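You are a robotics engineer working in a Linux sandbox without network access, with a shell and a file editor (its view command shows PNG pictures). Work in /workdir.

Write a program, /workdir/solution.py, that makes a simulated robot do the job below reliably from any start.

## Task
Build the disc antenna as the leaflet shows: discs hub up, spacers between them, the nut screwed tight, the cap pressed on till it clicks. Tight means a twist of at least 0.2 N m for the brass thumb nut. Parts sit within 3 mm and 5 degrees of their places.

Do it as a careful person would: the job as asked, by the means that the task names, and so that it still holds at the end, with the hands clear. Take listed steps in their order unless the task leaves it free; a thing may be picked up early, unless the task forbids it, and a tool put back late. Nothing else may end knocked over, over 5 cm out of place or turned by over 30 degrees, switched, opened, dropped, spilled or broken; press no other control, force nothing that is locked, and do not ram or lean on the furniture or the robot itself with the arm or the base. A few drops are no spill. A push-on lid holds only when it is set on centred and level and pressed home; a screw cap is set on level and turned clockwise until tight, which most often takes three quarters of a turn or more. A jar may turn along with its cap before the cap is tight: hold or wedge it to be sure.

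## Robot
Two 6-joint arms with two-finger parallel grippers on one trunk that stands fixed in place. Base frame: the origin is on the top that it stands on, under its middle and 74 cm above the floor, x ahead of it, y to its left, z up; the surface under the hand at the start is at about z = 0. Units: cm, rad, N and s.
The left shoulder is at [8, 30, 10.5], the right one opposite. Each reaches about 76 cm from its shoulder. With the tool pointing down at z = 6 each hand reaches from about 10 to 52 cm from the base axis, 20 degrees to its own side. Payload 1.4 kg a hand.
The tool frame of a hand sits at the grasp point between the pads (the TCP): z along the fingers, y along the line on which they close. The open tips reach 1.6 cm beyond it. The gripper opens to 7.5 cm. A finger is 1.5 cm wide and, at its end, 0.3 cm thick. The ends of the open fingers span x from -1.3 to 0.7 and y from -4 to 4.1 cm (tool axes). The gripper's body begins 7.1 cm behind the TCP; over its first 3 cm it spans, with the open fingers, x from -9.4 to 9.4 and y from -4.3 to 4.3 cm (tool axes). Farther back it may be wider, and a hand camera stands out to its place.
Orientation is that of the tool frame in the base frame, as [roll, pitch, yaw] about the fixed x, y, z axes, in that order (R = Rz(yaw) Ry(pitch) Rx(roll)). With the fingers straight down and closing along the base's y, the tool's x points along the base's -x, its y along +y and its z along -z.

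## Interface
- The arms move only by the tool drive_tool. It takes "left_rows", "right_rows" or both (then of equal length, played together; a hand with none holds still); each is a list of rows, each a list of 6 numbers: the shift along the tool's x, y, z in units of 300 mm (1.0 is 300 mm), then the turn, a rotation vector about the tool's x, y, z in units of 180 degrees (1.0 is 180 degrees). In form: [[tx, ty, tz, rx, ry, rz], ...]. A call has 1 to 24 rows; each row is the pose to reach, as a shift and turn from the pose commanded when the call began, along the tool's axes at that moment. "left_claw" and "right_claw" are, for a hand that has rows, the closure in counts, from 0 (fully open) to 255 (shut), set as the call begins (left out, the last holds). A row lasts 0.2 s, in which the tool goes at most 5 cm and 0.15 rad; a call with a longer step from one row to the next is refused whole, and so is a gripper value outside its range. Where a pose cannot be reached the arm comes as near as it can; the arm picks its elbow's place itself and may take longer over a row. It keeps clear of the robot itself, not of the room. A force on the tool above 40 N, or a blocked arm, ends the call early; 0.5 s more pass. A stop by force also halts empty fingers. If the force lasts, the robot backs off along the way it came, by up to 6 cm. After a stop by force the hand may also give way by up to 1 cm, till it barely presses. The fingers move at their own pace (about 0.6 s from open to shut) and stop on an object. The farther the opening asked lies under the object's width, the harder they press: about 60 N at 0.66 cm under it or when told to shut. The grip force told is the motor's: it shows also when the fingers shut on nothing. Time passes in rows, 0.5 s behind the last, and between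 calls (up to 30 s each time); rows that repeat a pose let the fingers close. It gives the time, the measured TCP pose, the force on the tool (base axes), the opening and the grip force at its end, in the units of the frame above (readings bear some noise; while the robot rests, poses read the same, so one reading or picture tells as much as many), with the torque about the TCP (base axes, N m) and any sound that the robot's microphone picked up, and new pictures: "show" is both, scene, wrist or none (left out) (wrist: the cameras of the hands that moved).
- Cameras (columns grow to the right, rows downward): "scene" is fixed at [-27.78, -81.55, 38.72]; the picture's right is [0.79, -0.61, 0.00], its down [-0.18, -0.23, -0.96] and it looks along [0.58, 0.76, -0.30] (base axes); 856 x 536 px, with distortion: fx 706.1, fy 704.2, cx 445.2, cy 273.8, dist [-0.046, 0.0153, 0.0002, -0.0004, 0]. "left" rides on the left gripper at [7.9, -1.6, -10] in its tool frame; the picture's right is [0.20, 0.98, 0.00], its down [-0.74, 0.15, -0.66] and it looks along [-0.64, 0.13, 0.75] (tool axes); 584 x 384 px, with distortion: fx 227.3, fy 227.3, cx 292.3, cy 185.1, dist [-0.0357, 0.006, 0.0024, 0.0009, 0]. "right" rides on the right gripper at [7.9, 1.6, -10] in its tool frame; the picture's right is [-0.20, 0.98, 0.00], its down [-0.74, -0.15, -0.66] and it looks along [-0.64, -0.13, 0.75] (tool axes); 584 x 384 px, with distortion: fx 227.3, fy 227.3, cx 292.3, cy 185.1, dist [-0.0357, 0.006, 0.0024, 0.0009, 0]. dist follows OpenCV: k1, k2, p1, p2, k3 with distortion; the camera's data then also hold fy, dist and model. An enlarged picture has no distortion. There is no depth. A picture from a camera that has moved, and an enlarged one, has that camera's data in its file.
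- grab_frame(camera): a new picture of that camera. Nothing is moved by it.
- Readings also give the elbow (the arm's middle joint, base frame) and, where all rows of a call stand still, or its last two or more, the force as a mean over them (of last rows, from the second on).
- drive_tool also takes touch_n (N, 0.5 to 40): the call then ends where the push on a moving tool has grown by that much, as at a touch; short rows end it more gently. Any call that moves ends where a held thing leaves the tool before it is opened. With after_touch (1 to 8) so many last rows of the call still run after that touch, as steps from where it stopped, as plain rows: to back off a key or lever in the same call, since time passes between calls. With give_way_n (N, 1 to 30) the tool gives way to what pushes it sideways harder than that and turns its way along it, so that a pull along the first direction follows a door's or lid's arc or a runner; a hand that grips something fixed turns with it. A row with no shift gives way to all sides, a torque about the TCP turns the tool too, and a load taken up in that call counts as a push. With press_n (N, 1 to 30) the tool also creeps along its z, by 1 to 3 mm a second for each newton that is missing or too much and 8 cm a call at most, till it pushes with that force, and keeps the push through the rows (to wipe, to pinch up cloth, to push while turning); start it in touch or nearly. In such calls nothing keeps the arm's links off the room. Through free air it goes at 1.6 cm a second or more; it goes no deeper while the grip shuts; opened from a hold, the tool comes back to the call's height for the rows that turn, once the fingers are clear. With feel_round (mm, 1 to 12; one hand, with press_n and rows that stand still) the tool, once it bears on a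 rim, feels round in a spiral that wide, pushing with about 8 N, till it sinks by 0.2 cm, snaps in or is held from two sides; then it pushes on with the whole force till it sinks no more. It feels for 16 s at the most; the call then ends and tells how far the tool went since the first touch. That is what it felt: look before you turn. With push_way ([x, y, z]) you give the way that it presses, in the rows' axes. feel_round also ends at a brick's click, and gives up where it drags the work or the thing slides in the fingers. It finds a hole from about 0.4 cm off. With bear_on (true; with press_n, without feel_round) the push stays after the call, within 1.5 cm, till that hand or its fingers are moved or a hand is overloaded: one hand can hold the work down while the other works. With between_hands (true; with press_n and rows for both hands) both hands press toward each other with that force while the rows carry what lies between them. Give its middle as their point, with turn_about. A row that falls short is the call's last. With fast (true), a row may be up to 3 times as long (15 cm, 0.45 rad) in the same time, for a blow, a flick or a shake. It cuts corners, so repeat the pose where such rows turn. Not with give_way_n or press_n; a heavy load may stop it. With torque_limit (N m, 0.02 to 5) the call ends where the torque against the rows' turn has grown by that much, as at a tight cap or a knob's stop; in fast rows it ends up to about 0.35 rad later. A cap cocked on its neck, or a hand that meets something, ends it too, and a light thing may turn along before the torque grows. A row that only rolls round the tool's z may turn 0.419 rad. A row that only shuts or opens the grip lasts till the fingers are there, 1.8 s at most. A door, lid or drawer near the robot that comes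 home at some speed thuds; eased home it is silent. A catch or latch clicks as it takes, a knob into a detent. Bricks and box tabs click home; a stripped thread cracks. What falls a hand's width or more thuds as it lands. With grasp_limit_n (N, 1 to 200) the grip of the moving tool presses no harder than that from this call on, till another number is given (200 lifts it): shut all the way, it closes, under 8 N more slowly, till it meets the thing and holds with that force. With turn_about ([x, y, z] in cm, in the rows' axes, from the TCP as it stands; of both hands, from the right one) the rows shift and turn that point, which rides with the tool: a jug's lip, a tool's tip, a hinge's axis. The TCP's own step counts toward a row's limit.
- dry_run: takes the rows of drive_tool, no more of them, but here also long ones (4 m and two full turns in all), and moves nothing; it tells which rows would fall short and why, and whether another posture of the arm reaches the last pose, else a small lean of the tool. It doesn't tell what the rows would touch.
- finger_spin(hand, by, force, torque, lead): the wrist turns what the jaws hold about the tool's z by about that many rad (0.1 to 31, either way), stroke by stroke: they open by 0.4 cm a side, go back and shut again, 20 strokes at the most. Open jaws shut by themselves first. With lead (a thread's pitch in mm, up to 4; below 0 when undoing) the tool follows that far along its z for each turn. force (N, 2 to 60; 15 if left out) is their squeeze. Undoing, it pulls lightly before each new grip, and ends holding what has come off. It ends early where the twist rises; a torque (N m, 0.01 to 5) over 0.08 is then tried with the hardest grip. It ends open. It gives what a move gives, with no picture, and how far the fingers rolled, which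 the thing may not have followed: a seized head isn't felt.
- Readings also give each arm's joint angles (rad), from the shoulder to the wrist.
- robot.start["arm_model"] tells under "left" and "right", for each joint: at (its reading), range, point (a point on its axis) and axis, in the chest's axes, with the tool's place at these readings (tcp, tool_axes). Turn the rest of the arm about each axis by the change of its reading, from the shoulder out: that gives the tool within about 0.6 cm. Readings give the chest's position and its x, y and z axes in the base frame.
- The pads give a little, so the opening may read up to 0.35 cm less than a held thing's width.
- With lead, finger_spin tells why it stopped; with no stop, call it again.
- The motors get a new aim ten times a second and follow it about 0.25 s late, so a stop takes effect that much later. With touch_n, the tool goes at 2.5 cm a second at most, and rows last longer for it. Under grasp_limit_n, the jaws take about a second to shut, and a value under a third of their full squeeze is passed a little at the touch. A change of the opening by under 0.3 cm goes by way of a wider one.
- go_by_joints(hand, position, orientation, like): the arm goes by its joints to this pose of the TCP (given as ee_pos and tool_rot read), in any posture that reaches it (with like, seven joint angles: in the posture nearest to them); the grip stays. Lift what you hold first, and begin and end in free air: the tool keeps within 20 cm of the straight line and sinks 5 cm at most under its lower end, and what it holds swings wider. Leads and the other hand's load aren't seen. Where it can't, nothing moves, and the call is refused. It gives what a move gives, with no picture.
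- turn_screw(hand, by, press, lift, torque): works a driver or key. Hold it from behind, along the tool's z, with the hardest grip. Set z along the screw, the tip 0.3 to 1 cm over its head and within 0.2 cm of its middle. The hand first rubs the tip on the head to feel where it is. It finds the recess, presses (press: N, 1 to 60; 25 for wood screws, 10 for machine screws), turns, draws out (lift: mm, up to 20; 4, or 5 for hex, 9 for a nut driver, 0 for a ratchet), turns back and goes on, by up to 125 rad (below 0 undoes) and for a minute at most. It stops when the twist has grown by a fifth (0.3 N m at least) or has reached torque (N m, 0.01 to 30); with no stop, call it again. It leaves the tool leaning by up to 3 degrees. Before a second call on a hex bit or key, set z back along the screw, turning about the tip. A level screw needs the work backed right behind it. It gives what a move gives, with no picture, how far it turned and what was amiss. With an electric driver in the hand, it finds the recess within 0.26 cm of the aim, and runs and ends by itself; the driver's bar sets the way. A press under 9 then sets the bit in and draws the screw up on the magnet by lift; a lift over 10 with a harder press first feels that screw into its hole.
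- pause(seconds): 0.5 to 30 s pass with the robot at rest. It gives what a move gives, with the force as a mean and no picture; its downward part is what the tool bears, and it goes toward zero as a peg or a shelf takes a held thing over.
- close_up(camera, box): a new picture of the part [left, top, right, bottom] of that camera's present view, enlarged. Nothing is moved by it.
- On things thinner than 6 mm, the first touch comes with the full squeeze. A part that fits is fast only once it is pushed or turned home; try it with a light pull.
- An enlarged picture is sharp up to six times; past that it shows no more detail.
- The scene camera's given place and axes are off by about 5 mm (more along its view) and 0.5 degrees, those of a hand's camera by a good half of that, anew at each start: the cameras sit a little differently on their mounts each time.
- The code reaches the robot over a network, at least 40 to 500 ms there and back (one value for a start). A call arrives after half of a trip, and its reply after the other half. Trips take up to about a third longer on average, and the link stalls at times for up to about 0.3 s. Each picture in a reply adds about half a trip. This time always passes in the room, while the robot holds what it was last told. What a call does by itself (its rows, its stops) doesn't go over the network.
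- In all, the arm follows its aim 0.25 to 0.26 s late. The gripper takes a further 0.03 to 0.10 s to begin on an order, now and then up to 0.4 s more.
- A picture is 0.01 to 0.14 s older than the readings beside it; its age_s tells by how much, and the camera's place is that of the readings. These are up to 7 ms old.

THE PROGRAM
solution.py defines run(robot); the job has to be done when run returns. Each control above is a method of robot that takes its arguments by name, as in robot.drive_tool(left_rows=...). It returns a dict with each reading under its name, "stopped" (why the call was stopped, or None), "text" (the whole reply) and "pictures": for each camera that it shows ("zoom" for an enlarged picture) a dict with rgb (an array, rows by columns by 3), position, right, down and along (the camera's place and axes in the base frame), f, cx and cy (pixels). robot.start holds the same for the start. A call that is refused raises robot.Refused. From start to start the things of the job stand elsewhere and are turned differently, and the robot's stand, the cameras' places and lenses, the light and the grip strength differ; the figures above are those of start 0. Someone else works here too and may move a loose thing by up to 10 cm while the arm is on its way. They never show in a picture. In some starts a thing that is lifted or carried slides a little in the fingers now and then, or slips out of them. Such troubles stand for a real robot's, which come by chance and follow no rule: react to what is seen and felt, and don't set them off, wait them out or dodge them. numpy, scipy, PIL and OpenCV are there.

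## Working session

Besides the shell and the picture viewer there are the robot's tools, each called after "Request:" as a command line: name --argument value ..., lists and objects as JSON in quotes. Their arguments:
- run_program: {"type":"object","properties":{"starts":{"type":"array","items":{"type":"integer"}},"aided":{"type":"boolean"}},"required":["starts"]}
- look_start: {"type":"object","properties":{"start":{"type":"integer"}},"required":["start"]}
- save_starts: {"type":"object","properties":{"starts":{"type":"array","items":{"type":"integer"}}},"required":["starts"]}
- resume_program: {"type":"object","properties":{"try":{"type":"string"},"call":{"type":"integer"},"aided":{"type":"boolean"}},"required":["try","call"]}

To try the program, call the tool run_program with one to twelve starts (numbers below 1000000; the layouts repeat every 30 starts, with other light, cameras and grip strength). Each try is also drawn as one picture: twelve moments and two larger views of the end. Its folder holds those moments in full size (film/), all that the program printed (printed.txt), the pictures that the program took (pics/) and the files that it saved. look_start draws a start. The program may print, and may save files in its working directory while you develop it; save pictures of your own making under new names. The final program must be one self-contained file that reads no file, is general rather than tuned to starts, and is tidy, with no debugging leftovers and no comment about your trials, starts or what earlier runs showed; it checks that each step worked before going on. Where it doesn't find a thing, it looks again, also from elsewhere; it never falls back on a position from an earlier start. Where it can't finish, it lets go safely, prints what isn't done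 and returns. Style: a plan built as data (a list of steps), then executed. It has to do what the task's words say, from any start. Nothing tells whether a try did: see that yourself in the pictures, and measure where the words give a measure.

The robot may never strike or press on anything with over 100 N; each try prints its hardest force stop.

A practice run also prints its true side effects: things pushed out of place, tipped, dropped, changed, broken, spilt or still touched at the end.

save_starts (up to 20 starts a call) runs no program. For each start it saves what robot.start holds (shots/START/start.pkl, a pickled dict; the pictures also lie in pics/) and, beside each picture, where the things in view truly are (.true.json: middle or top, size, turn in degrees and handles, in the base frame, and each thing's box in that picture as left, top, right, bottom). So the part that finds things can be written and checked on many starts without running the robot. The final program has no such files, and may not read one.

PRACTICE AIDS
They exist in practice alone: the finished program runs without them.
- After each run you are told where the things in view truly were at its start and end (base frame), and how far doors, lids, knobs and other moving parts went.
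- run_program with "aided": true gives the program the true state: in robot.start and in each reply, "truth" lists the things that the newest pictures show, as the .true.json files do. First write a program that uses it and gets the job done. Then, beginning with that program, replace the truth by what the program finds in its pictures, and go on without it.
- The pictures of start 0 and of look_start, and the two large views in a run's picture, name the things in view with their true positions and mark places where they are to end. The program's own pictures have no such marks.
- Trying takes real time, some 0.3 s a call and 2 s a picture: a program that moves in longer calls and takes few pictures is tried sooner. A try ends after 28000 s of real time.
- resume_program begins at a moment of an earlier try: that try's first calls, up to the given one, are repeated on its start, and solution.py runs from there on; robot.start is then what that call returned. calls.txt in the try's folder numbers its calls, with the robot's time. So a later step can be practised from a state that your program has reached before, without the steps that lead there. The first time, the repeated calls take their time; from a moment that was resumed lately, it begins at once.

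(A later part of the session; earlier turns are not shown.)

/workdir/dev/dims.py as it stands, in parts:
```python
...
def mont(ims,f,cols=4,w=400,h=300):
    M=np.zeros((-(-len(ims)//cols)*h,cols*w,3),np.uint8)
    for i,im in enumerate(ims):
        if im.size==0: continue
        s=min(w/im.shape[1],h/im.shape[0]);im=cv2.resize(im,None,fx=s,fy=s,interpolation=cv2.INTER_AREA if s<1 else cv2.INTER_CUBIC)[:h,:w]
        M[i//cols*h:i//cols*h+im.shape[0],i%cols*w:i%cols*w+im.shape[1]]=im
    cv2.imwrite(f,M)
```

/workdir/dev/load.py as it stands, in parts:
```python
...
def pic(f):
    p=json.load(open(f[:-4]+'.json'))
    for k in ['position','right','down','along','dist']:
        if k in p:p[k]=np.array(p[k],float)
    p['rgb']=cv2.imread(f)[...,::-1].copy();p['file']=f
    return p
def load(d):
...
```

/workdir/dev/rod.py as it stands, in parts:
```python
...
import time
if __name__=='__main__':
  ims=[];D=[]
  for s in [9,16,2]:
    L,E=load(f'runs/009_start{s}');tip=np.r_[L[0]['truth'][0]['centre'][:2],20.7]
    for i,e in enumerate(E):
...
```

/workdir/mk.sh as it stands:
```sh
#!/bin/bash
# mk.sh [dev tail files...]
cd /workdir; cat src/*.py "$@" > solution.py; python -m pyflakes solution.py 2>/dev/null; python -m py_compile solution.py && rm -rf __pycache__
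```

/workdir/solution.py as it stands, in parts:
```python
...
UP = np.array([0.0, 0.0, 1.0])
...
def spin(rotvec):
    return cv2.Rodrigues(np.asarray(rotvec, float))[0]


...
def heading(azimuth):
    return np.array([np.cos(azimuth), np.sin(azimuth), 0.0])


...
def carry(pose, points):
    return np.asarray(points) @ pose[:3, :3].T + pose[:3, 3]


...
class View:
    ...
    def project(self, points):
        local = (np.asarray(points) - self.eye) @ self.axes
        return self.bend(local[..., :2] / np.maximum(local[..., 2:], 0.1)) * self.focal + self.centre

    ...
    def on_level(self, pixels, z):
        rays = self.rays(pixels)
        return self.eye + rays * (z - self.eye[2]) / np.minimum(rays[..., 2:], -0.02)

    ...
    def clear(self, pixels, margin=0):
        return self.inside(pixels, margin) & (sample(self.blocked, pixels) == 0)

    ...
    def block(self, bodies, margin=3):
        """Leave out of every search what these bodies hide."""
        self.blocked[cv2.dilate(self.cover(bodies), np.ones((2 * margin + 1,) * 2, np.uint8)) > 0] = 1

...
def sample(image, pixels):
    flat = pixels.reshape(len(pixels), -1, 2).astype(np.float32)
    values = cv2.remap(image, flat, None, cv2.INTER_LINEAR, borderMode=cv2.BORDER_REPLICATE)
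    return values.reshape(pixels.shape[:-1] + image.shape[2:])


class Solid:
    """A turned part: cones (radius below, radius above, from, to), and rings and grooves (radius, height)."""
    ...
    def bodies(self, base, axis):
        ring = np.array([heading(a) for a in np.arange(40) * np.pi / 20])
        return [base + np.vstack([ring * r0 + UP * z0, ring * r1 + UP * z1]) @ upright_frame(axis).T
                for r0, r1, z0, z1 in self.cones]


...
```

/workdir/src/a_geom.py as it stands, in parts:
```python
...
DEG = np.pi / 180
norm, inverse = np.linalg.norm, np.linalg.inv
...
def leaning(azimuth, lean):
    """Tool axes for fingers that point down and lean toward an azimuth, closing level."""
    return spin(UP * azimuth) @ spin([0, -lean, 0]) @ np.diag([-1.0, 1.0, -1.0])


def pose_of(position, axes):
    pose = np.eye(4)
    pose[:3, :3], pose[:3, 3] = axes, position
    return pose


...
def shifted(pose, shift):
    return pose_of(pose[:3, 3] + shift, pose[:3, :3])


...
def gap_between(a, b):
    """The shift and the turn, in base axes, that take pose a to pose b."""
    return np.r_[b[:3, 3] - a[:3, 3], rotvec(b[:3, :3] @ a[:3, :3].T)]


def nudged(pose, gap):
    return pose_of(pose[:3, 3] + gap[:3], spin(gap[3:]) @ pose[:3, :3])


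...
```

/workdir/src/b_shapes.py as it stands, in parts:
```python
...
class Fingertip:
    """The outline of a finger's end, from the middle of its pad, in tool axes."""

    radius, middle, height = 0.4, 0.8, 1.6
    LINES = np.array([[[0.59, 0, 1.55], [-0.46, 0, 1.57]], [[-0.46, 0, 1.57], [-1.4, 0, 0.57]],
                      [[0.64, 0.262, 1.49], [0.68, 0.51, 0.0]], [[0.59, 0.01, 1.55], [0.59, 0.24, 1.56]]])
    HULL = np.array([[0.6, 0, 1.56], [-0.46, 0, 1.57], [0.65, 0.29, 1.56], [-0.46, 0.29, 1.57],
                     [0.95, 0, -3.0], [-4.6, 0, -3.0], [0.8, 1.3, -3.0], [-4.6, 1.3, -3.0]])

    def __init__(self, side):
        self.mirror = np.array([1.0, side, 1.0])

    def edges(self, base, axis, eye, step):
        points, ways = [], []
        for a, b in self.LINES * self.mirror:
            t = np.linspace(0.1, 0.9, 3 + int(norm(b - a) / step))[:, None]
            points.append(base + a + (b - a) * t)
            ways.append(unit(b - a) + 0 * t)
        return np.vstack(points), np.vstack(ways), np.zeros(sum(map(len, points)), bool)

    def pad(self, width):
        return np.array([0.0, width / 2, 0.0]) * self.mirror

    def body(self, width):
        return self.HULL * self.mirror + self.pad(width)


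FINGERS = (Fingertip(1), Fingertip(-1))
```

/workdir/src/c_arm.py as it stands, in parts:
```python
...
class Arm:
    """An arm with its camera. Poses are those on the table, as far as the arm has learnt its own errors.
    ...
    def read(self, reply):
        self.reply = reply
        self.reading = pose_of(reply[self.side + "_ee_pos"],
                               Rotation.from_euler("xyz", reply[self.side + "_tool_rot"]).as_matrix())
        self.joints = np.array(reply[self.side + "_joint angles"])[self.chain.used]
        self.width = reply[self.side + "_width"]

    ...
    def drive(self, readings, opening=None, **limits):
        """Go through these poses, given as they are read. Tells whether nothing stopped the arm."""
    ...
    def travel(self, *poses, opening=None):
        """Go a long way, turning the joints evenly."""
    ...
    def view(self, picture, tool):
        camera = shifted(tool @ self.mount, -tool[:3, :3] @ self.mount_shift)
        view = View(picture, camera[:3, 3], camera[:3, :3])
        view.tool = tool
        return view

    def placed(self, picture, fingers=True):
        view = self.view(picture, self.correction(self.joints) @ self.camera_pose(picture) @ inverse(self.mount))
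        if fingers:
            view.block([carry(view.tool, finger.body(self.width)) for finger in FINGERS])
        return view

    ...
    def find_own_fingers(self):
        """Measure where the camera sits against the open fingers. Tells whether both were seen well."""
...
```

Request:
run_program --starts '[2]' --aided true

```text
start 2: the program ran to its end; ended at 105 s after 88 calls; force stops 0; side effects: none; picture: runs/012_start2/film.png
truly, at the start (base frame, cm): antenna foot middle [21.3, -12.8, 10.4], turned 173.0 degrees; large silver disc middle [30.8, 23.8, 1.0], turned -85.0 degrees; short white spacer middle [17.8, -32.5, 1.0], turned -90.0 degrees; copper disc middle [32.8, 13.4, 1.0], turned -85.0 degrees; short white spacer middle [17.8, -39.5, 1.0], turned -90.0 degrees; gold disc middle [19.0, 24.0, 1.0], turned -85.0 degrees; long black spacer middle [17.8, -46.5, 1.4], turned -90.0 degrees; small silver disc middle [19.1, 11.8, 1.0], turned -85.0 degrees; long black spacer middle [24.4, -32.5, 1.4], turned -90.0 degrees; small silver disc middle [23.6, 17.2, 1.0], turned -85.0 degrees; long black spacer middle [24.4, -39.5, 1.4], turned -90.0 degrees; small silver disc middle [34.2, -34.4, 1.0], turned -157.0 degrees; brass thumb nut middle [33.7, -40.1, 1.1], turned 156.0 degrees; red tip cap middle [32.4, -46.9, 1.2], turned -90.0 degrees; blue test lead middle [28.0, 37.5, 0.3]; spacer tray middle [25.6, -39.5, 0.6], turned -90.0 degrees
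truly, at the end (base frame, cm): antenna foot middle [21.3, -12.8, 10.4], turned 173.0 degrees; large silver disc middle [30.8, 23.8, 1.0], turned -85.0 degrees; short white spacer middle [17.8, -32.5, 1.0], turned -90.0 degrees; copper disc middle [32.8, 13.4, 1.0], turned -85.0 degrees; short white spacer middle [17.8, -39.5, 1.0], turned -90.0 degrees; gold disc middle [19.0, 24.0, 1.0], turned -85.0 degrees; long black spacer middle [17.8, -46.5, 1.4], turned -90.0 degrees; small silver disc middle [19.1, 11.8, 1.0], turned -85.0 degrees; long black spacer middle [24.4, -32.5, 1.4], turned -90.0 degrees; small silver disc middle [23.6, 17.2, 1.0], turned -85.0 degrees; long black spacer middle [24.4, -39.5, 1.4], turned -90.0 degrees; small silver disc middle [34.2, -34.4, 1.0], turned -157.0 degrees; brass thumb nut middle [33.7, -40.1, 1.1], turned 156.0 degrees; red tip cap middle [32.4, -46.9, 1.2], turned -90.0 degrees; spacer tray middle [25.6, -39.5, 0.6], turned -90.0 degrees; blue test lead middle [28.0, 37.5, 0.3]
5]
0 [ 0.6  1.6 -0.7 -4.   1.9  3.1] [-2.3, 0.2, -4.6]
-3 [-1.7 -1.2 -3.  -3.9  1.5  2.1] [1.8, 1.4, -1.0]
5 [ 2.7  2.3  6.3 -3.   2.5  2.9] [1.8, -0.3, 3.3]
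-5 [-6.7 -9.  -0.6 -5.6 -0.9 -1.2] [-4.7, 0.4, -4.5]
5 [ 3.8  0.9  5.3 -5.4  4.5  3.2] [0.0, -0.6, 3.2]
5 [ 5.3  0.5  6.1 -5.5  5.9  3.5] [0.4, -2.0, 2.3]
5 [ 5.2  2.2  4.2 -4.1  5.9  3.5] [0.0, -0.8, 0.7]
0 [ 1.9  1.6  0.2 -0.5  2.8  2.2] [4.6, 0.5, 2.3]
1 [ 2.9 -2.   6.  -2.   3.1  2.5] [4.1, 0.4, 1.8]
2 [ 3.1  1.3  4.9 -1.5  3.2  2.5] [-4.8, 0.1, -2.3]
3 [ 5.8  0.4  6.3 -1.8  3.4  2.7] [1.3, -1.4, 1.5]
4 [ 5.8 -1.   7.1 -1.4  4.   3.2] [5.0, -0.7, 1.6]
5 [ 2.7  4.7  5.8 -1.   3.   3.1] [-3.1, -0.1, -1.3]
6 [ 2.9  3.7  7.6 -1.5  2.5  2.7] [2.2, -0.9, 3.1]
7 [ 1.5  4.3  8.1 -0.9  3.3  3.3] [-0.4, 0.3, -0.2]
8 [ 2.6  3.8  8.8 -1.1  3.1  3.7] [2.9, -0.4, 1.6]
9 [7.6 6.1 8.8 0.  4.1 4.4] [-2.0, -1.3, -0.2]
10 [12.5  5.4 10.1 -0.6  7.4  7.7] [-0.4, -1.9, 0.9]
11 [ 9.9  5.  14.9  0.5  6.4  7.5] [-2.6, -0.2, -1.4]
12 [ 7.7  8.5 15.8  0.2  6.2  7.1] [-1.3, -0.2, -1.1]
11 [11.5  9.3 13.8  2.3  7.   7.8] [-3.4, -0.1, -3.4]
10 [ 9.6  8.2 12.7  2.5  7.   7.9] [1.6, -0.5, -1.3]
9 [ 8.  10.1  7.8  3.1  7.1  8. ] [-0.5, 0.2, 0.0]
8 [8.1 7.8 8.3 3.  6.2 7.2] [-2.8, -1.4, -0.2]
7 [8.3 7.7 7.9 1.3 6.2 7.3] [-0.5, -0.4, -1.8]
6 [ 3.5 -2.6 13.8  1.7  5.3  6.6] [0.5, 1.0, 0.9]
5 [4.  1.4 9.5 1.9 5.4 6.7] [4.3, 0.4, -0.3]
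4 [3.2 4.3 8.6 1.9 5.8 7.1] [-5.0, 2.7, -1.7]
3 [1.1 3.  4.8 2.1 4.1 4.6] [-2.9, 1.3, -2.7]
2 [1.5 0.9 4.7 2.2 3.6 4.2] [1.9, 0.9, -0.4]
1 [-0.2  2.7  3.2  1.4  2.3  2.4] [-3.6, 2.0, -1.8]
0 [-0.2  0.9 -1.1  1.6  1.4  1.9] [1.0, -0.4, 1.2]
-1 [ 0.9  0.6 -1.3 -1.6  3.2  2.8] [3.3, 0.5, 1.1]
-2 [-1.7 -0.6 -1.8 -1.5  0.4  0.2] [1.7, 0.8, 0.6]
-3 [-1.4  2.5 -4.  -2.1  0.5  0.3] [-4.5, 1.8, -1.9]
-4 [-6.7 -0.4 -4.  -5.  -4.5 -1.5] [3.3, 0.1, 0.6]
-5 [-7.8 -0.1 -5.1 -4.4 -5.4 -2.4] [1.2, 0.9, -1.5]
-3 [-3.  -2.6 -3.6 -5.2 -4.6 -2.4] [-0.1, -1.0, 3.0]
0 [-3.8 -1.6  2.7 -5.3 -4.9 -2.2] [-3.1, -1.1, -2.0]
3 [ 0.8 -0.5  4.6 -5.  -1.   0.4] [-2.2, 0.3, 1.0]
6 [ 4.6  3.4  6.9 -5.4  0.9  3.8] [1.3, -1.1, 2.3]
3 [ 2.3  3.   5.9 -5.8  0.7  3.7] [-3.4, 0.5, -1.5]
0 [ 1.8  5.3 -0.8 -4.8  0.1  2.8] [-1.8, 0.4, -2.7]
-3 [ 0.5 -0.8 -0.1 -5.9 -0.   0.1] [2.6, 0.2, 0.4]
5 [ 4.2  2.7  5.2 -4.4  0.6  1.2] [2.6, -2.2, 1.5]
-5 [-6.9 -2.6 -3.9 -6.5 -3.  -2.3] [0.9, 1.1, -3.4]
5 [ 5.7  7.6  0.4 -4.4  0.8  1.9] [-1.1, -1.8, 1.3]
5 [ 5.7  7.6  0.4 -4.4  0.8  1.9] [-1.6, -1.5, 0.9]
5 [ 6.2  7.7  0.8 -4.8  1.   2. ] [-0.6, -2.0, 1.4]
```

View /tmp/a.png

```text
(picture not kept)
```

```bash
cd /workdir && cat runs/012_start2/printed.txt
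```

```text
[0.   0.02 0.01 0.   0.   0.  ]
[  7.8    1.64 -10.11] [  7.8    1.63 -10.1 ]
0 [ 0.7  1.7  0.1  2.  -1.5 -1. ] [4.9, 0.3, 4.4]
1 [ 0.4 -1.   3.6  1.5 -1.6 -1.1] [4.0, 1.0, 4.3]
2 [ 0.4  2.8 -2.9  2.7 -0.3  1.1] [-4.1, -2.9, -5.1]
3 [0.2 1.5 0.7 1.2 0.2 1.6] [2.2, 0.3, 3.1]
4 [-0.2  1.3  1.3  0.9  0.1  1.5] [2.1, 0.0, 3.1]
5 [3.5 3.4 2.9 1.9 3.2 3.7] [-1.5, -2.0, -0.8]
6 [3.5 3.4 2.9 1.9 3.2 3.7] [-1.6, -2.2, -1.2]
7 [ 5.3  0.6 11.1  1.   4.7  4.2] [1.7, -1.5, 3.4]
8 [6.4 4.3 8.9 2.1 6.9 5.9] [-4.0, -2.1, -5.4]
9 [7.1 4.3 9.7 1.6 7.1 6.1] [2.9, 0.7, 3.8]
10 [8.2 7.9 9.7 1.3 8.2 9. ] [-0.3, -0.9, -0.2]
11 [ 8.2  7.8 10.2  1.   8.2  9. ] [-0.9, 0.0, 0.6]
12 [11.3 10.  11.   6.6 12.8 11.3] [-4.8, -1.6, -5.1]
11 [10.8 10.5  9.3  7.4 12.6 11.2] [3.6, 2.0, 2.1]
10 [10.8  9.1 10.8  6.  12.7 11.2] [-2.6, -0.8, -4.3]
9 [10.9 11.4  4.7  7.8 12.7 11.2] [-4.0, -1.4, -5.4]
8 [ 8.7  9.8  5.2  6.5 11.7 11.1] [-2.9, -0.9, -4.6]
7 [ 5.8  7.1  7.5  6.1 10.7 11.1] [3.2, 2.0, 4.3]
6 [ 4.7  8.1  5.8  6.5 10.4 10.8] [-0.9, 0.6, -3.5]
5 [ 6.1  8.1  5.4  6.8 10.1  8.4] [1.1, 1.0, -0.2]
4 [ 6.9  6.8  3.   6.5 10.2  8.3] [-1.4, 0.2, -3.3]
3 [ 0.7  7.4 -2.9  6.6  6.7  5.7] [3.5, 3.8, 3.5]
2 [-0.8  8.  -4.2  7.   5.8  4.8] [-1.5, 0.5, -3.0]
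1 [0.7 0.6 3.5 0.2 6.3 5.1] [4.4, 1.8, 4.7]
0 [-1.2  2.1  0.6  1.   3.8  3.2] [-2.7, -0.1, -4.1]
-1 [-1.6  1.1 -2.4  0.9  3.3  3. ] [-4.2, -0.1, -4.9]
-2 [ 3.2  0.3 -1.3 -0.6  4.9  3.5] [0.4, 0.7, -0.7]
-3 [-1.5 -7.3  3.3 -5.3  3.7  2.2] [3.0, 1.7, 4.4]
-4 [-5.9 -6.9  0.9 -5.4 -0.3 -0.1] [-2.9, 1.2, -4.0]
-5 [-4.7 -5.2 -6.3 -3.7 -0.5 -0.3] [-5.3, -0.6, -5.8]
-3 [-4.6 -5.6 -4.7 -4.5  0.1  0.2] [-1.6, 0.8, 2.3]
0 [-0.4 -5.   1.  -4.1  0.3  0. ] [0.0, -0.9, 3.5]
3 [-1.1 -3.2  2.9 -4.5  0.9  0.7] [-0.6, -0.3, 3.2]
6 [ 2.   1.1  6.8 -4.   2.2  3.5] [-0.5, -2.2, 0.4]
3 [-1.3  1.2  7.2 -4.2  2.4  3.7] [3.2, 1.3, 2.5]
0 [ 0.6  1.6 -0.7 -4.   1.9  3.1] [-2.3, 0.2, -4.6]
-3 [-1.7 -1.2 -3.  -3.9  1.5  2.1] [1.8, 1.4, -1.0]
5 [ 2.7  2.3  6.3 -3.   2.5  2.9] [1.8, -0.3, 3.3]
-5 [-6.7 -9.  -0.6 -5.6 -0.9 -1.2] [-4.7, 0.4, -4.5]
5 [ 3.8  0.9  5.3 -5.4  4.5  3.2] [0.0, -0.6, 3.2]
5 [ 5.3  0.5  6.1 -5.5  5.9  3.5] [0.4, -2.0, 2.3]
5 [ 5.2  2.2  4.2 -4.1  5.9  3.5] [0.0, -0.8, 0.7]
0 [ 1.9  1.6  0.2 -0.5  2.8  2.2] [4.6, 0.5, 2.3]
1 [ 2.9 -2.   6.  -2.   3.1  2.5] [4.1, 0.4, 1.8]
2 [ 3.1  1.3  4.9 -1.5  3.2  2.5] [-4.8, 0.1, -2.3]
3 [ 5.8  0.4  6.3 -1.8  3.4  2.7] [1.3, -1.4, 1.5]
4 [ 5.8 -1.   7.1 -1.4  4.   3.2] [5.0, -0.7, 1.6]
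5 [ 2.7  4.7  5.8 -1.   3.   3.1] [-3.1, -0.1, -1.3]
6 [ 2.9  3.7  7.6 -1.5  2.5  2.7] [2.2, -0.9, 3.1]
7 [ 1.5  4.3  8.1 -0.9  3.3  3.3] [-0.4, 0.3, -0.2]
8 [ 2.6  3.8  8.8 -1.1  3.1  3.7] [2.9, -0.4, 1.6]
9 [7.6 6.1 8.8 0.  4.1 4.4] [-2.0, -1.3, -0.2]
10 [12.5  5.4 10.1 -0.6  7.4  7.7] [-0.4, -1.9, 0.9]
11 [ 9.9  5.  14.9  0.5  6.4  7.5] [-2.6, -0.2, -1.4]
12 [ 7.7  8.5 15.8  0.2  6.2  7.1] [-1.3, -0.2, -1.1]
11 [11.5  9.3 13.8  2.3  7.   7.8] [-3.4, -0.1, -3.4]
10 [ 9.6  8.2 12.7  2.5  7.   7.9] [1.6, -0.5, -1.3]
9 [ 8.  10.1  7.8  3.1  7.1  8. ] [-0.5, 0.2, 0.0]
8 [8.1 7.8 8.3 3.  6.2 7.2] [-2.8, -1.4, -0.2]
7 [8.3 7.7 7.9 1.3 6.2 7.3] [-0.5, -0.4, -1.8]
6 [ 3.5 -2.6 13.8  1.7  5.3  6.6] [0.5, 1.0, 0.9]
5 [4.  1.4 9.5 1.9 5.4 6.7] [4.3, 0.4, -0.3]
4 [3.2 4.3 8.6 1.9 5.8 7.1] [-5.0, 2.7, -1.7]
3 [1.1 3.  4.8 2.1 4.1 4.6] [-2.9, 1.3, -2.7]
2 [1.5 0.9 4.7 2.2 3.6 4.2] [1.9, 0.9, -0.4]
1 [-0.2  2.7  3.2  1.4  2.3  2.4] [-3.6, 2.0, -1.8]
0 [-0.2  0.9 -1.1  1.6  1.4  1.9] [1.0, -0.4, 1.2]
-1 [ 0.9  0.6 -1.3 -1.6  3.2  2.8] [3.3, 0.5, 1.1]
-2 [-1.7 -0.6 -1.8 -1.5  0.4  0.2] [1.7, 0.8, 0.6]
-3 [-1.4  2.5 -4.  -2.1  0.5  0.3] [-4.5, 1.8, -1.9]
-4 [-6.7 -0.4 -4.  -5.  -4.5 -1.5] [3.3, 0.1, 0.6]
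-5 [-7.8 -0.1 -5.1 -4.4 -5.4 -2.4] [1.2, 0.9, -1.5]
-3 [-3.  -2.6 -3.6 -5.2 -4.6 -2.4] [-0.1, -1.0, 3.0]
0 [-3.8 -1.6  2.7 -5.3 -4.9 -2.2] [-3.1, -1.1, -2.0]
3 [ 0.8 -0.5  4.6 -5.  -1.   0.4] [-2.2, 0.3, 1.0]
6 [ 4.6  3.4  6.9 -5.4  0.9  3.8] [1.3, -1.1, 2.3]
3 [ 2.3  3.   5.9 -5.8  0.7  3.7] [-3.4, 0.5, -1.5]
0 [ 1.8  5.3 -0.8 -4.8  0.1  2.8] [-1.8, 0.4, -2.7]
-3 [ 0.5 -0.8 -0.1 -5.9 -0.   0.1] [2.6, 0.2, 0.4]
5 [ 4.2  2.7  5.2 -4.4  0.6  1.2] [2.6, -2.2, 1.5]
-5 [-6.9 -2.6 -3.9 -6.5 -3.  -2.3] [0.9, 1.1, -3.4]
5 [ 5.7  7.6  0.4 -4.4  0.8  1.9] [-1.1, -1.8, 1.3]
5 [ 5.7  7.6  0.4 -4.4  0.8  1.9] [-1.6, -1.5, 0.9]
5 [ 6.2  7.7  0.8 -4.8  1.   2. ] [-0.6, -2.0, 1.4]
```

```bash
cd /workdir && cat > dev/e7.py <<'E'
def main(robot):
    R = Arm(robot, 'right')
    rng=np.random.default_rng(0)
    T = pose_of([38, -16, 22.5], leaning(.4, 35 * DEG))
    R.travel(T);T=R.order
    for name,n,hold,kw in [('1+0',1,0,{}),('1+2',1,2,{}),('1+10',1,10,{}),('8+0',8,0,{}),('8+4',8,4,{}),('20+2',20,2,{}),('touch',2,2,dict(touch_n=20))]:
        E=[];D=[]
        for i in range(14):
            G=shifted(T,rng.uniform(-.2,.2,3));g=gap_between(R.order,G)
            R.drive([nudged(R.order,g*(k+1)/n) for k in range(n)]+[G]*hold,**kw)
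            E.append(gap_between(G,R.reading)*[10,10,10,57,57,57])
            if i<4:
                p=R.reading;R.read(robot.pause(seconds=1));D.append(norm(gap_between(p,R.reading)[:3])*10)
        E=np.array(E);print(name,E.mean(0),E.std(0),np.diff(E,axis=0).std(0)/1.41,np.array(D))
    print('descent')
    for i in range(3):
        R.drive([shifted(T,[0,0,2])]*4)
        E=[]
        for z in np.arange(1.7,-1,-.3):
            G=shifted(T,[0,0,z]);g=gap_between(R.order,G);n=[1,3,8][i]
            R.drive([nudged(R.order,g*(k+1)/n) for k in range(n)]+[G]);E.append(gap_between(G,R.reading)[:3]*10)
        print(np.array(E).T)
E
./mk.sh dev/hook.py dev/e7.py
```

```text
(no output)
```

Request:
run_program --starts '[2]'

```text
start 2: the program ran to its end; ended at 325 s after 160 calls; force stops 0; side effects: none; picture: runs/013_start2/film.png
truly, at the start (base frame, cm): antenna foot middle [21.3, -12.8, 10.4], turned 173.0 degrees; large silver disc middle [30.8, 23.8, 1.0], turned -85.0 degrees; short white spacer middle [17.8, -32.5, 1.0], turned -90.0 degrees; copper disc middle [32.8, 13.4, 1.0], turned -85.0 degrees; short white spacer middle [17.8, -39.5, 1.0], turned -90.0 degrees; gold disc middle [19.0, 24.0, 1.0], turned -85.0 degrees; long black spacer middle [17.8, -46.5, 1.4], turned -90.0 degrees; small silver disc middle [19.1, 11.8, 1.0], turned -85.0 degrees; long black spacer middle [24.4, -32.5, 1.4], turned -90.0 degrees; small silver disc middle [23.6, 17.2, 1.0], turned -85.0 degrees; long black spacer middle [24.4, -39.5, 1.4], turned -90.0 degrees; small silver disc middle [34.2, -34.4, 1.0], turned -157.0 degrees; brass thumb nut middle [33.7, -40.1, 1.1], turned 156.0 degrees; red tip cap middle [32.4, -46.9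, 1.2], turned -90.0 degrees; blue test lead middle [28.0, 37.5, 0.3]; spacer tray middle [25.6, -39.5, 0.6], turned -90.0 degrees
truly, at the end (base frame, cm): antenna foot middle [21.3, -12.8, 10.4], turned 173.0 degrees; large silver disc middle [30.8, 23.8, 1.0], turned -85.0 degrees; short white spacer middle [17.8, -32.5, 1.0], turned -90.0 degrees; copper disc middle [32.8, 13.4, 1.0], turned -85.0 degrees; short white spacer middle [17.8, -39.5, 1.0], turned -90.0 degrees; gold disc middle [19.0, 24.0, 1.0], turned -85.0 degrees; long black spacer middle [17.8, -46.5, 1.4], turned -90.0 degrees; small silver disc middle [19.1, 11.8, 1.0], turned -85.0 degrees; long black spacer middle [24.4, -32.5, 1.4], turned -90.0 degrees; small silver disc middle [23.6, 17.2, 1.0], turned -85.0 degrees; long black spacer middle [24.4, -39.5, 1.4], turned -90.0 degrees; small silver disc middle [34.2, -34.4, 1.0], turned -157.0 degrees; brass thumb nut middle [33.7, -40.1, 1.1], turned 156.0 degrees; red tip cap middle [32.4, -46.9, 1.2], turned -90.0 degrees; blue test lead middle [28.0, 37.5, 0.3]; disc tray middle [25.7, 18.6, 0.6], turned -85.0 degrees
1+0 [ 0.53  0.81  0.58  0.16 -0.11  0.03] [0.91 0.5  1.11 0.09 0.22 0.13] [0.88 0.32 1.08 0.09 0.19 0.14] [0.17 1.31 0.17 0.22]
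1+2 [ 0.89  1.05  0.61  0.13 -0.19  0.03] [1.01 0.52 0.85 0.11 0.24 0.18] [0.88 0.43 0.69 0.07 0.16 0.16] [0.  0.1 0.  0.1]
1+10 [ 1.26  0.98  1.05  0.08 -0.24  0.04] [1.01 0.57 0.57 0.12 0.27 0.16] [1.1  0.69 0.59 0.15 0.33 0.18] [0.1  0.   0.1  0.14]
8+0 [ 0.61  0.67  1.03  0.05 -0.2  -0.02] [0.72 0.39 0.37 0.08 0.18 0.16] [0.69 0.37 0.35 0.07 0.18 0.17] [0.1  0.1  0.14 0.14]
8+4 [ 1.11  0.97  0.94 -0.   -0.2  -0.04] [0.82 0.53 0.78 0.11 0.19 0.13] [0.56 0.51 0.5  0.09 0.17 0.13] [0.14 0.14 0.1  0.14]
20+2 [ 1.07  0.67  1.1  -0.04 -0.22 -0.06] [0.93 0.45 0.69 0.1  0.23 0.15] [1.1  0.57 0.77 0.11 0.25 0.15] [0.17 0.17 0.   0.24]
touch [ 1.31  0.42  1.13 -0.04 -0.24 -0.08] [0.91 0.61 0.83 0.13 0.3  0.12] [0.82 0.44 0.62 0.1  0.23 0.11] [0.17 0.1  0.14 0.17]
descent
[[ 0.8  -0.2  -0.2  -0.4   0.1  -0.1  -0.1  -0.2   0.6   0.  ]
 [ 0.05  0.45  0.05  0.05  0.35  0.25  0.05  0.05  0.45 -0.15]
 [ 1.4   1.    0.3  -0.6  -0.3   0.   -0.4   0.   -0.1  -0.2 ]]
[[ 0.5   0.4   0.2   0.4   0.3   0.4   0.7   0.    0.7   0.6 ]
 [ 0.55  0.75  0.65  0.35  0.15  0.15  0.35  0.25  0.25  0.25]
 [ 1.5   0.5  -0.1   0.2  -0.5  -0.4   0.6  -0.4   0.4   0.2 ]]
[[ 0.8  -0.1   0.8   0.7   0.4   0.4   0.9   0.4   0.5   0.5 ]
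 [ 0.35  0.65  0.95  0.25  0.05  0.75  0.65  0.35  0.05  0.15]
 [ 1.    0.1  -0.4   0.2  -0.2  -0.3   0.4  -0.5  -0.3  -0.8 ]]
```

```bash
cd /workdir
python - <<'E'
s=open('/workdir/src/b_shapes.py').read()
s=s.replace('''    HULL = np.array([[0.6, 0, 1.56], [-0.46, 0, 1.57], [0.65, 0.29, 1.56], [-0.46, 0.29, 1.57],
                     [0.95, 0, -3.0], [-4.6, 0, -3.0], [0.8, 1.3, -3.0], [-4.6, 1.3, -3.0]])
''','''    SECTIONS = [(1.57, -0.46, 0.65, 0.29), (-0.6, -2.5, 0.8, 0.65), (-3.5, -5.5, 1.0, 1.8), (-6.5, -9.4, 1.2, 2.7)]
''')
s=s.replace('''    def body(self, width):
        return self.HULL * self.mirror + self.pad(width)


FINGERS = (Fingertip(1), Fingertip(-1))
''','''    def bodies(self, width):
        cuts = [[[x, y, z] for x in (back, front) for y in (0, thick)] for z, back, front, thick in self.SECTIONS]
        return [np.array(a + b) * self.mirror + self.pad(width) for a, b in zip(cuts, cuts[1:])]


FINGERS = (Fingertip(1), Fingertip(-1))
RAIL = np.array([[x, y, z] for x in (-9.4, 1.2) for y in (-4.8, 4.8) for z in (-5.6, -11.0)])
PAD_CORNER = np.array([0.59, 0.0, 1.55])


# ---------------------------------------------------------------- the parts

class Kind:
    """A kind of part: its shape and colour, the diameter that is gripped, and how low the fingers reach on it."""

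    def __init__(self, name, solid, colour, width, grip_level, axis_sd):
        self.name, self.solid, self.colour = name, solid, colour
        self.width, self.grip_level, self.axis_sd = width, grip_level, axis_sd * DEG


def disc(name, radius, colour):
    solid = Solid([(radius, radius, 0, 0.15), (0.79, 0.79, 0.15, 1.19)], [(0.33, 1.19), (0.385, 1.19)])
    return Kind(name, solid, colour, 1.58, 0.3, 0.2)


LARGE_DISC = disc("large silver disc", 4.8, "pale")
COPPER_DISC = disc("copper disc", 3.4, "copper")
GOLD_DISC = disc("gold disc", 2.7, "gold")
SMALL_DISC = disc("small silver disc", 2.1, "pale")
WHITE_SPACER = Kind("white spacer", Solid([(0.75, 0.75, 0, 1.09)], [(0.36, 1.09)]), "pale", 1.5, 0.2, 1.5)
BLACK_SPACER = Kind("black spacer", Solid([(0.75, 0.75, 0, 2.01)], [(0.39, 2.01)]), "black", 1.5, 0.8, 1.0)
NUT = Kind("brass thumb nut", Solid([(0.8, 0.8, 0, 0.45), (1.28, 1.28, 0.45, 1.4)], [(0.33, 1.4)]),
           "gold", 2.56, 0.35, 1.0)
CAP = Kind("red cap", Solid([(0.7, 0.7, 0, 1.34), (0.7, 0.53, 1.34, 1.61)], [(0.7, 1.11)]), "red", 1.4, 0.45, 5.0)
KINDS = (LARGE_DISC, COPPER_DISC, GOLD_DISC, SMALL_DISC, WHITE_SPACER, BLACK_SPACER, NUT, CAP)

TRAY_FLOOR, FOOT_SIDE, FOOT_TOP, COLLAR_TOP, ROD_TOP = 0.4, 11.0, 1.5, 2.7, 20.7


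def hand_grey(view):
    """The colour in which the grey rail of the hand shows in a whole picture."""
    return view.rgb[335:375, 230:350].reshape(-1, 3).mean(0) + 3


def colour_masks(rgb, grey, seen):
    """Sort pixels by colour."""
    rgb = rgb + 3
    red = np.log(rgb[..., 0] / rgb[..., 1] * grey[1] / grey[0])
    blue = np.log(rgb[..., 2] / rgb[..., 1] * grey[1] / grey[2])
    bench = red < -0.13
    light = rgb[..., 1] / np.median(rgb[..., 1][seen & bench] if (seen & bench).any() else rgb[..., 1])
    warm = ~bench & (red - blue > 0.36)
    plain = ~bench & ~warm
    masks = {"pale": plain & (light > 0.85), "black": (plain & (light < 0.95)) | (~warm & (light < 0.45)),
             "red": warm & (red > 0.3) & (blue > -0.45 * red), "gold": warm & (blue < -1.8 * red),
             "copper": warm & (blue <= -0.45 * red) & (blue >= -1.8 * red),
             "tray": bench & (blue < 0.02), "table": bench & (blue >= 0.02)}
    return {name: mask & seen for name, mask in masks.items()}


class Map:
    """A whole picture laid out on a level plane, sorted by colour."""

    CORNER, SIZE, CELL = np.array([-2.0, -66.0]), (64, 132), 0.125

    def __init__(self, view, level):
        self.view, self.level = view, level
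        grid = self.place(np.stack(np.indices([int(n / self.CELL) for n in self.SIZE]), -1))
        pixels = view.project(grid)
        way = grid - view.eye
        self.seen = view.clear(pixels, 2) & (way @ view.axes[:, 2] > 0.5 * norm(way, axis=-1)) & (
            norm(way, axis=-1) < 2.6 * view.eye[2] + 5)
        self.masks = colour_masks(sample(view.rgb, pixels), hand_grey(view), self.seen)

    def place(self, cells):
        return np.concatenate([self.CORNER + cells * self.CELL, 0 * cells[..., :1] + self.level], -1)

    def share(self, colour, point, inner, outer):
        """How much of a ring round a point has this colour, of what is seen of the ring."""
        ring = np.array([[point + heading(a) * r for a in np.arange(24) * np.pi / 12] for r in (inner, outer)])
        cells = ((ring[..., :2] - self.CORNER) / self.CELL)[..., ::-1]
        return sample(np.float32(self.masks[colour]), cells).sum() / (sample(np.float32(self.seen), cells).sum() + 1)

    def blots(self, colour):
        """The middles and radii of the round patches of a colour."""
        mask = ndimage.binary_closing(self.masks[colour], iterations=1)
        holes, count = ndimage.label(~mask)
        mask |= (np.bincount(holes.ravel(), minlength=count + 1) * self.CELL ** 2 < 3.0)[holes]
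        depth = cv2.GaussianBlur(cv2.distanceTransform(np.uint8(mask), cv2.DIST_L2, 5), (0, 0), 1.0) * self.CELL
        cells = np.argwhere((depth == ndimage.maximum_filter(depth, 9)) & (depth > 0.4))
        blots = []
        for cell in sorted(cells, key=lambda c: -depth[tuple(c)]):
            if all(norm(self.place(cell) - point) > radius + 0.5 for point, radius in blots):
                blots.append((self.place(cell), depth[tuple(cell)] + 0.06))
        return blots

    def sightings(self):
        """What may be parts: (how doubtful, kind, where its underside would be on a tray)."""
        found = []
        for colour in {kind.colour for kind in KINDS}:
            for point, radius in self.blots(colour):
                for kind in KINDS:
                    misfit = abs(radius - kind.solid.radius) / (0.22 + 0.15 * kind.solid.radius)
                    tray, table = (self.share(c, point, 1.4 * radius + 0.5, 1.4 * radius + 1.2)
                                   for c in ("tray", "table"))
                    if kind.colour == colour and misfit < 1.3 and tray + table > 0.4:
                        height = TRAY_FLOOR + (0.15 if radius > 1.7 else kind.solid.middle)
                        base = self.view.on_level(self.view.project(point), height) * [1, 1, 0] + UP * TRAY_FLOOR
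                        found.append((misfit + 2 * (1 - tray), kind, base))
        return sorted(found, key=lambda f: f[0])

    def foot(self):
        """How well the best dark square on the bench fits the antenna's foot, and its middle."""
        shrink = 4
        size = (self.seen.shape[1] // shrink, self.seen.shape[0] // shrink)
        dark, bench = (cv2.resize(np.float32(mask), size, interpolation=cv2.INTER_AREA) for mask in (
            self.masks["black"], self.masks["table"] | self.masks["tray"]))
        offsets = (np.stack(np.indices((41, 41)), -1) - 20) * shrink * self.CELL
        best = (0.0, None)
        for yaw in np.arange(0, 90, 7.5) * DEG:
            out = np.abs(offsets @ spin(UP * yaw)[:2, :2]).max(-1) - FOOT_SIDE / 2
            rim, around = np.float32((out < 0) & (out > -1.5)), np.float32((out > 0.5) & (out < 2.0))
            score = (cv2.filter2D(dark - bench, -1, rim / rim.sum(), borderType=cv2.BORDER_CONSTANT)
                     + cv2.filter2D(bench - dark, -1, around / around.sum(), borderType=cv2.BORDER_CONSTANT)) / 2
            _, top, _, (column, row) = cv2.minMaxLoc(score)
            if top > best[0]:
                best = (top, self.place((np.array([row, column]) + 0.5) * shrink - 0.5))
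        return best
''')
open('/workdir/src/b_shapes.py','w').write(s)
s=open('/workdir/src/c_arm.py').read()
s=s.replace("view.block([carry(view.tool, finger.body(self.width)) for finger in FINGERS])","view.block([carry(view.tool, body) for body in [RAIL] + FINGERS[0].bodies(self.width)\n                        + FINGERS[1].bodies(self.width)])")
open('/workdir/src/c_arm.py','w').write(s)
E
cat > dev/det.py <<'E'
from dims import *
COL=dict(pale=(255,255,255),black=(90,0,90),red=(0,0,255),gold=(0,220,255),copper=(0,120,255),tray=(0,110,0),table=(150,80,0))
def paint(m,S,T=()):
    im=np.zeros(m.seen.shape+(3,),np.uint8);im[m.seen]=80
    for k in ['tray','table','black','pale','red','gold','copper']: im[m.masks[k]]=COL[k]
    c=lambda p:tuple(np.int32((np.array(p[:2])-m.CORNER)/m.CELL)[::-1].tolist())
    for d,k,b in S:
        cv2.circle(im,c(b),int(k.solid.radius*8)+3,(255,255,0) if d<1.5 else (128,128,0),1);cv2.putText(im,'%s%.1f'%(k.name[:2],d),c(b+[0,1.5,0]),0,.45,(255,255,0))
    for t in T: cv2.drawMarker(im,c(t['centre']),(255,0,255),0,6)
    ys,xs=np.where(m.seen);return im[ys.min():ys.max(),xs.min():xs.max()]
def blockhand(v,d,h):
    T=pose_of(d[h+'_ee_pos'],Rotation.from_euler('xyz',d[h+'_tool_rot']).as_matrix());w=d[h+'_width']
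    v.block([carry(T,b) for b in [RAIL]+FINGERS[0].bodies(w)+FINGERS[1].bodies(w)],6)
if __name__=='__main__':
  ims=[]
  for s in [9,16,2]:
    L,E=load(f'runs/009_start{s}')
    for h in ['left','right']:
      for e in [e for e in E if e.get('grab')==h][1:5:3]:
        v=view(pic(e['file']));blockhand(v,e['state'],h)
        m=Map(v,1.0);S=m.sightings();print(s,h,m.foot(),L[0]['truth'][0]['centre'])
        ims.append(paint(m,S,L[0]['truth']))
  mont(ims,'/tmp/a.png',3,640,400)
E
time python dev/det.py
```

```text
9 left (0.8166220188140869, array([29.188,  5.188,  1.   ])) [28.7, 5.8, 10.4]
9 left (0.8826602101325989, array([28.688,  4.688,  1.   ])) [28.7, 5.8, 10.4]
9 right (0.4110090732574463, array([ 33.188, -52.812,   1.   ])) [28.7, 5.8, 10.4]
9 right (0.5257624387741089, array([31.188,  9.688,  1.   ])) [28.7, 5.8, 10.4]
16 left (0.9804611206054688, array([41.688,  5.688,  1.   ])) [42.0, 7.1, 10.4]
16 left (0.40794041752815247, array([41.688,  5.188,  1.   ])) [42.0, 7.1, 10.4]
16 right (0.4863243103027344, array([43.188,  8.688,  1.   ])) [42.0, 7.1, 10.4]
16 right (0.2121659815311432, array([ 41.188, -18.812,   1.   ])) [42.0, 7.1, 10.4]
2 left (0.2829175889492035, array([28.688, 58.188,  1.   ])) [21.3, -12.8, 10.4]
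2 left (0.844671368598938, array([21.688, -9.812,  1.   ])) [21.3, -12.8, 10.4]
2 right (0.53786700963974, array([ 21.688, -13.312,   1.   ])) [21.3, -12.8, 10.4]
2 right (0.9282940626144409, array([ 21.688, -12.812,   1.   ])) [21.3, -12.8, 10.4]
real	0m4.986s
user	0m4.975s
sys	0m0.172s
```

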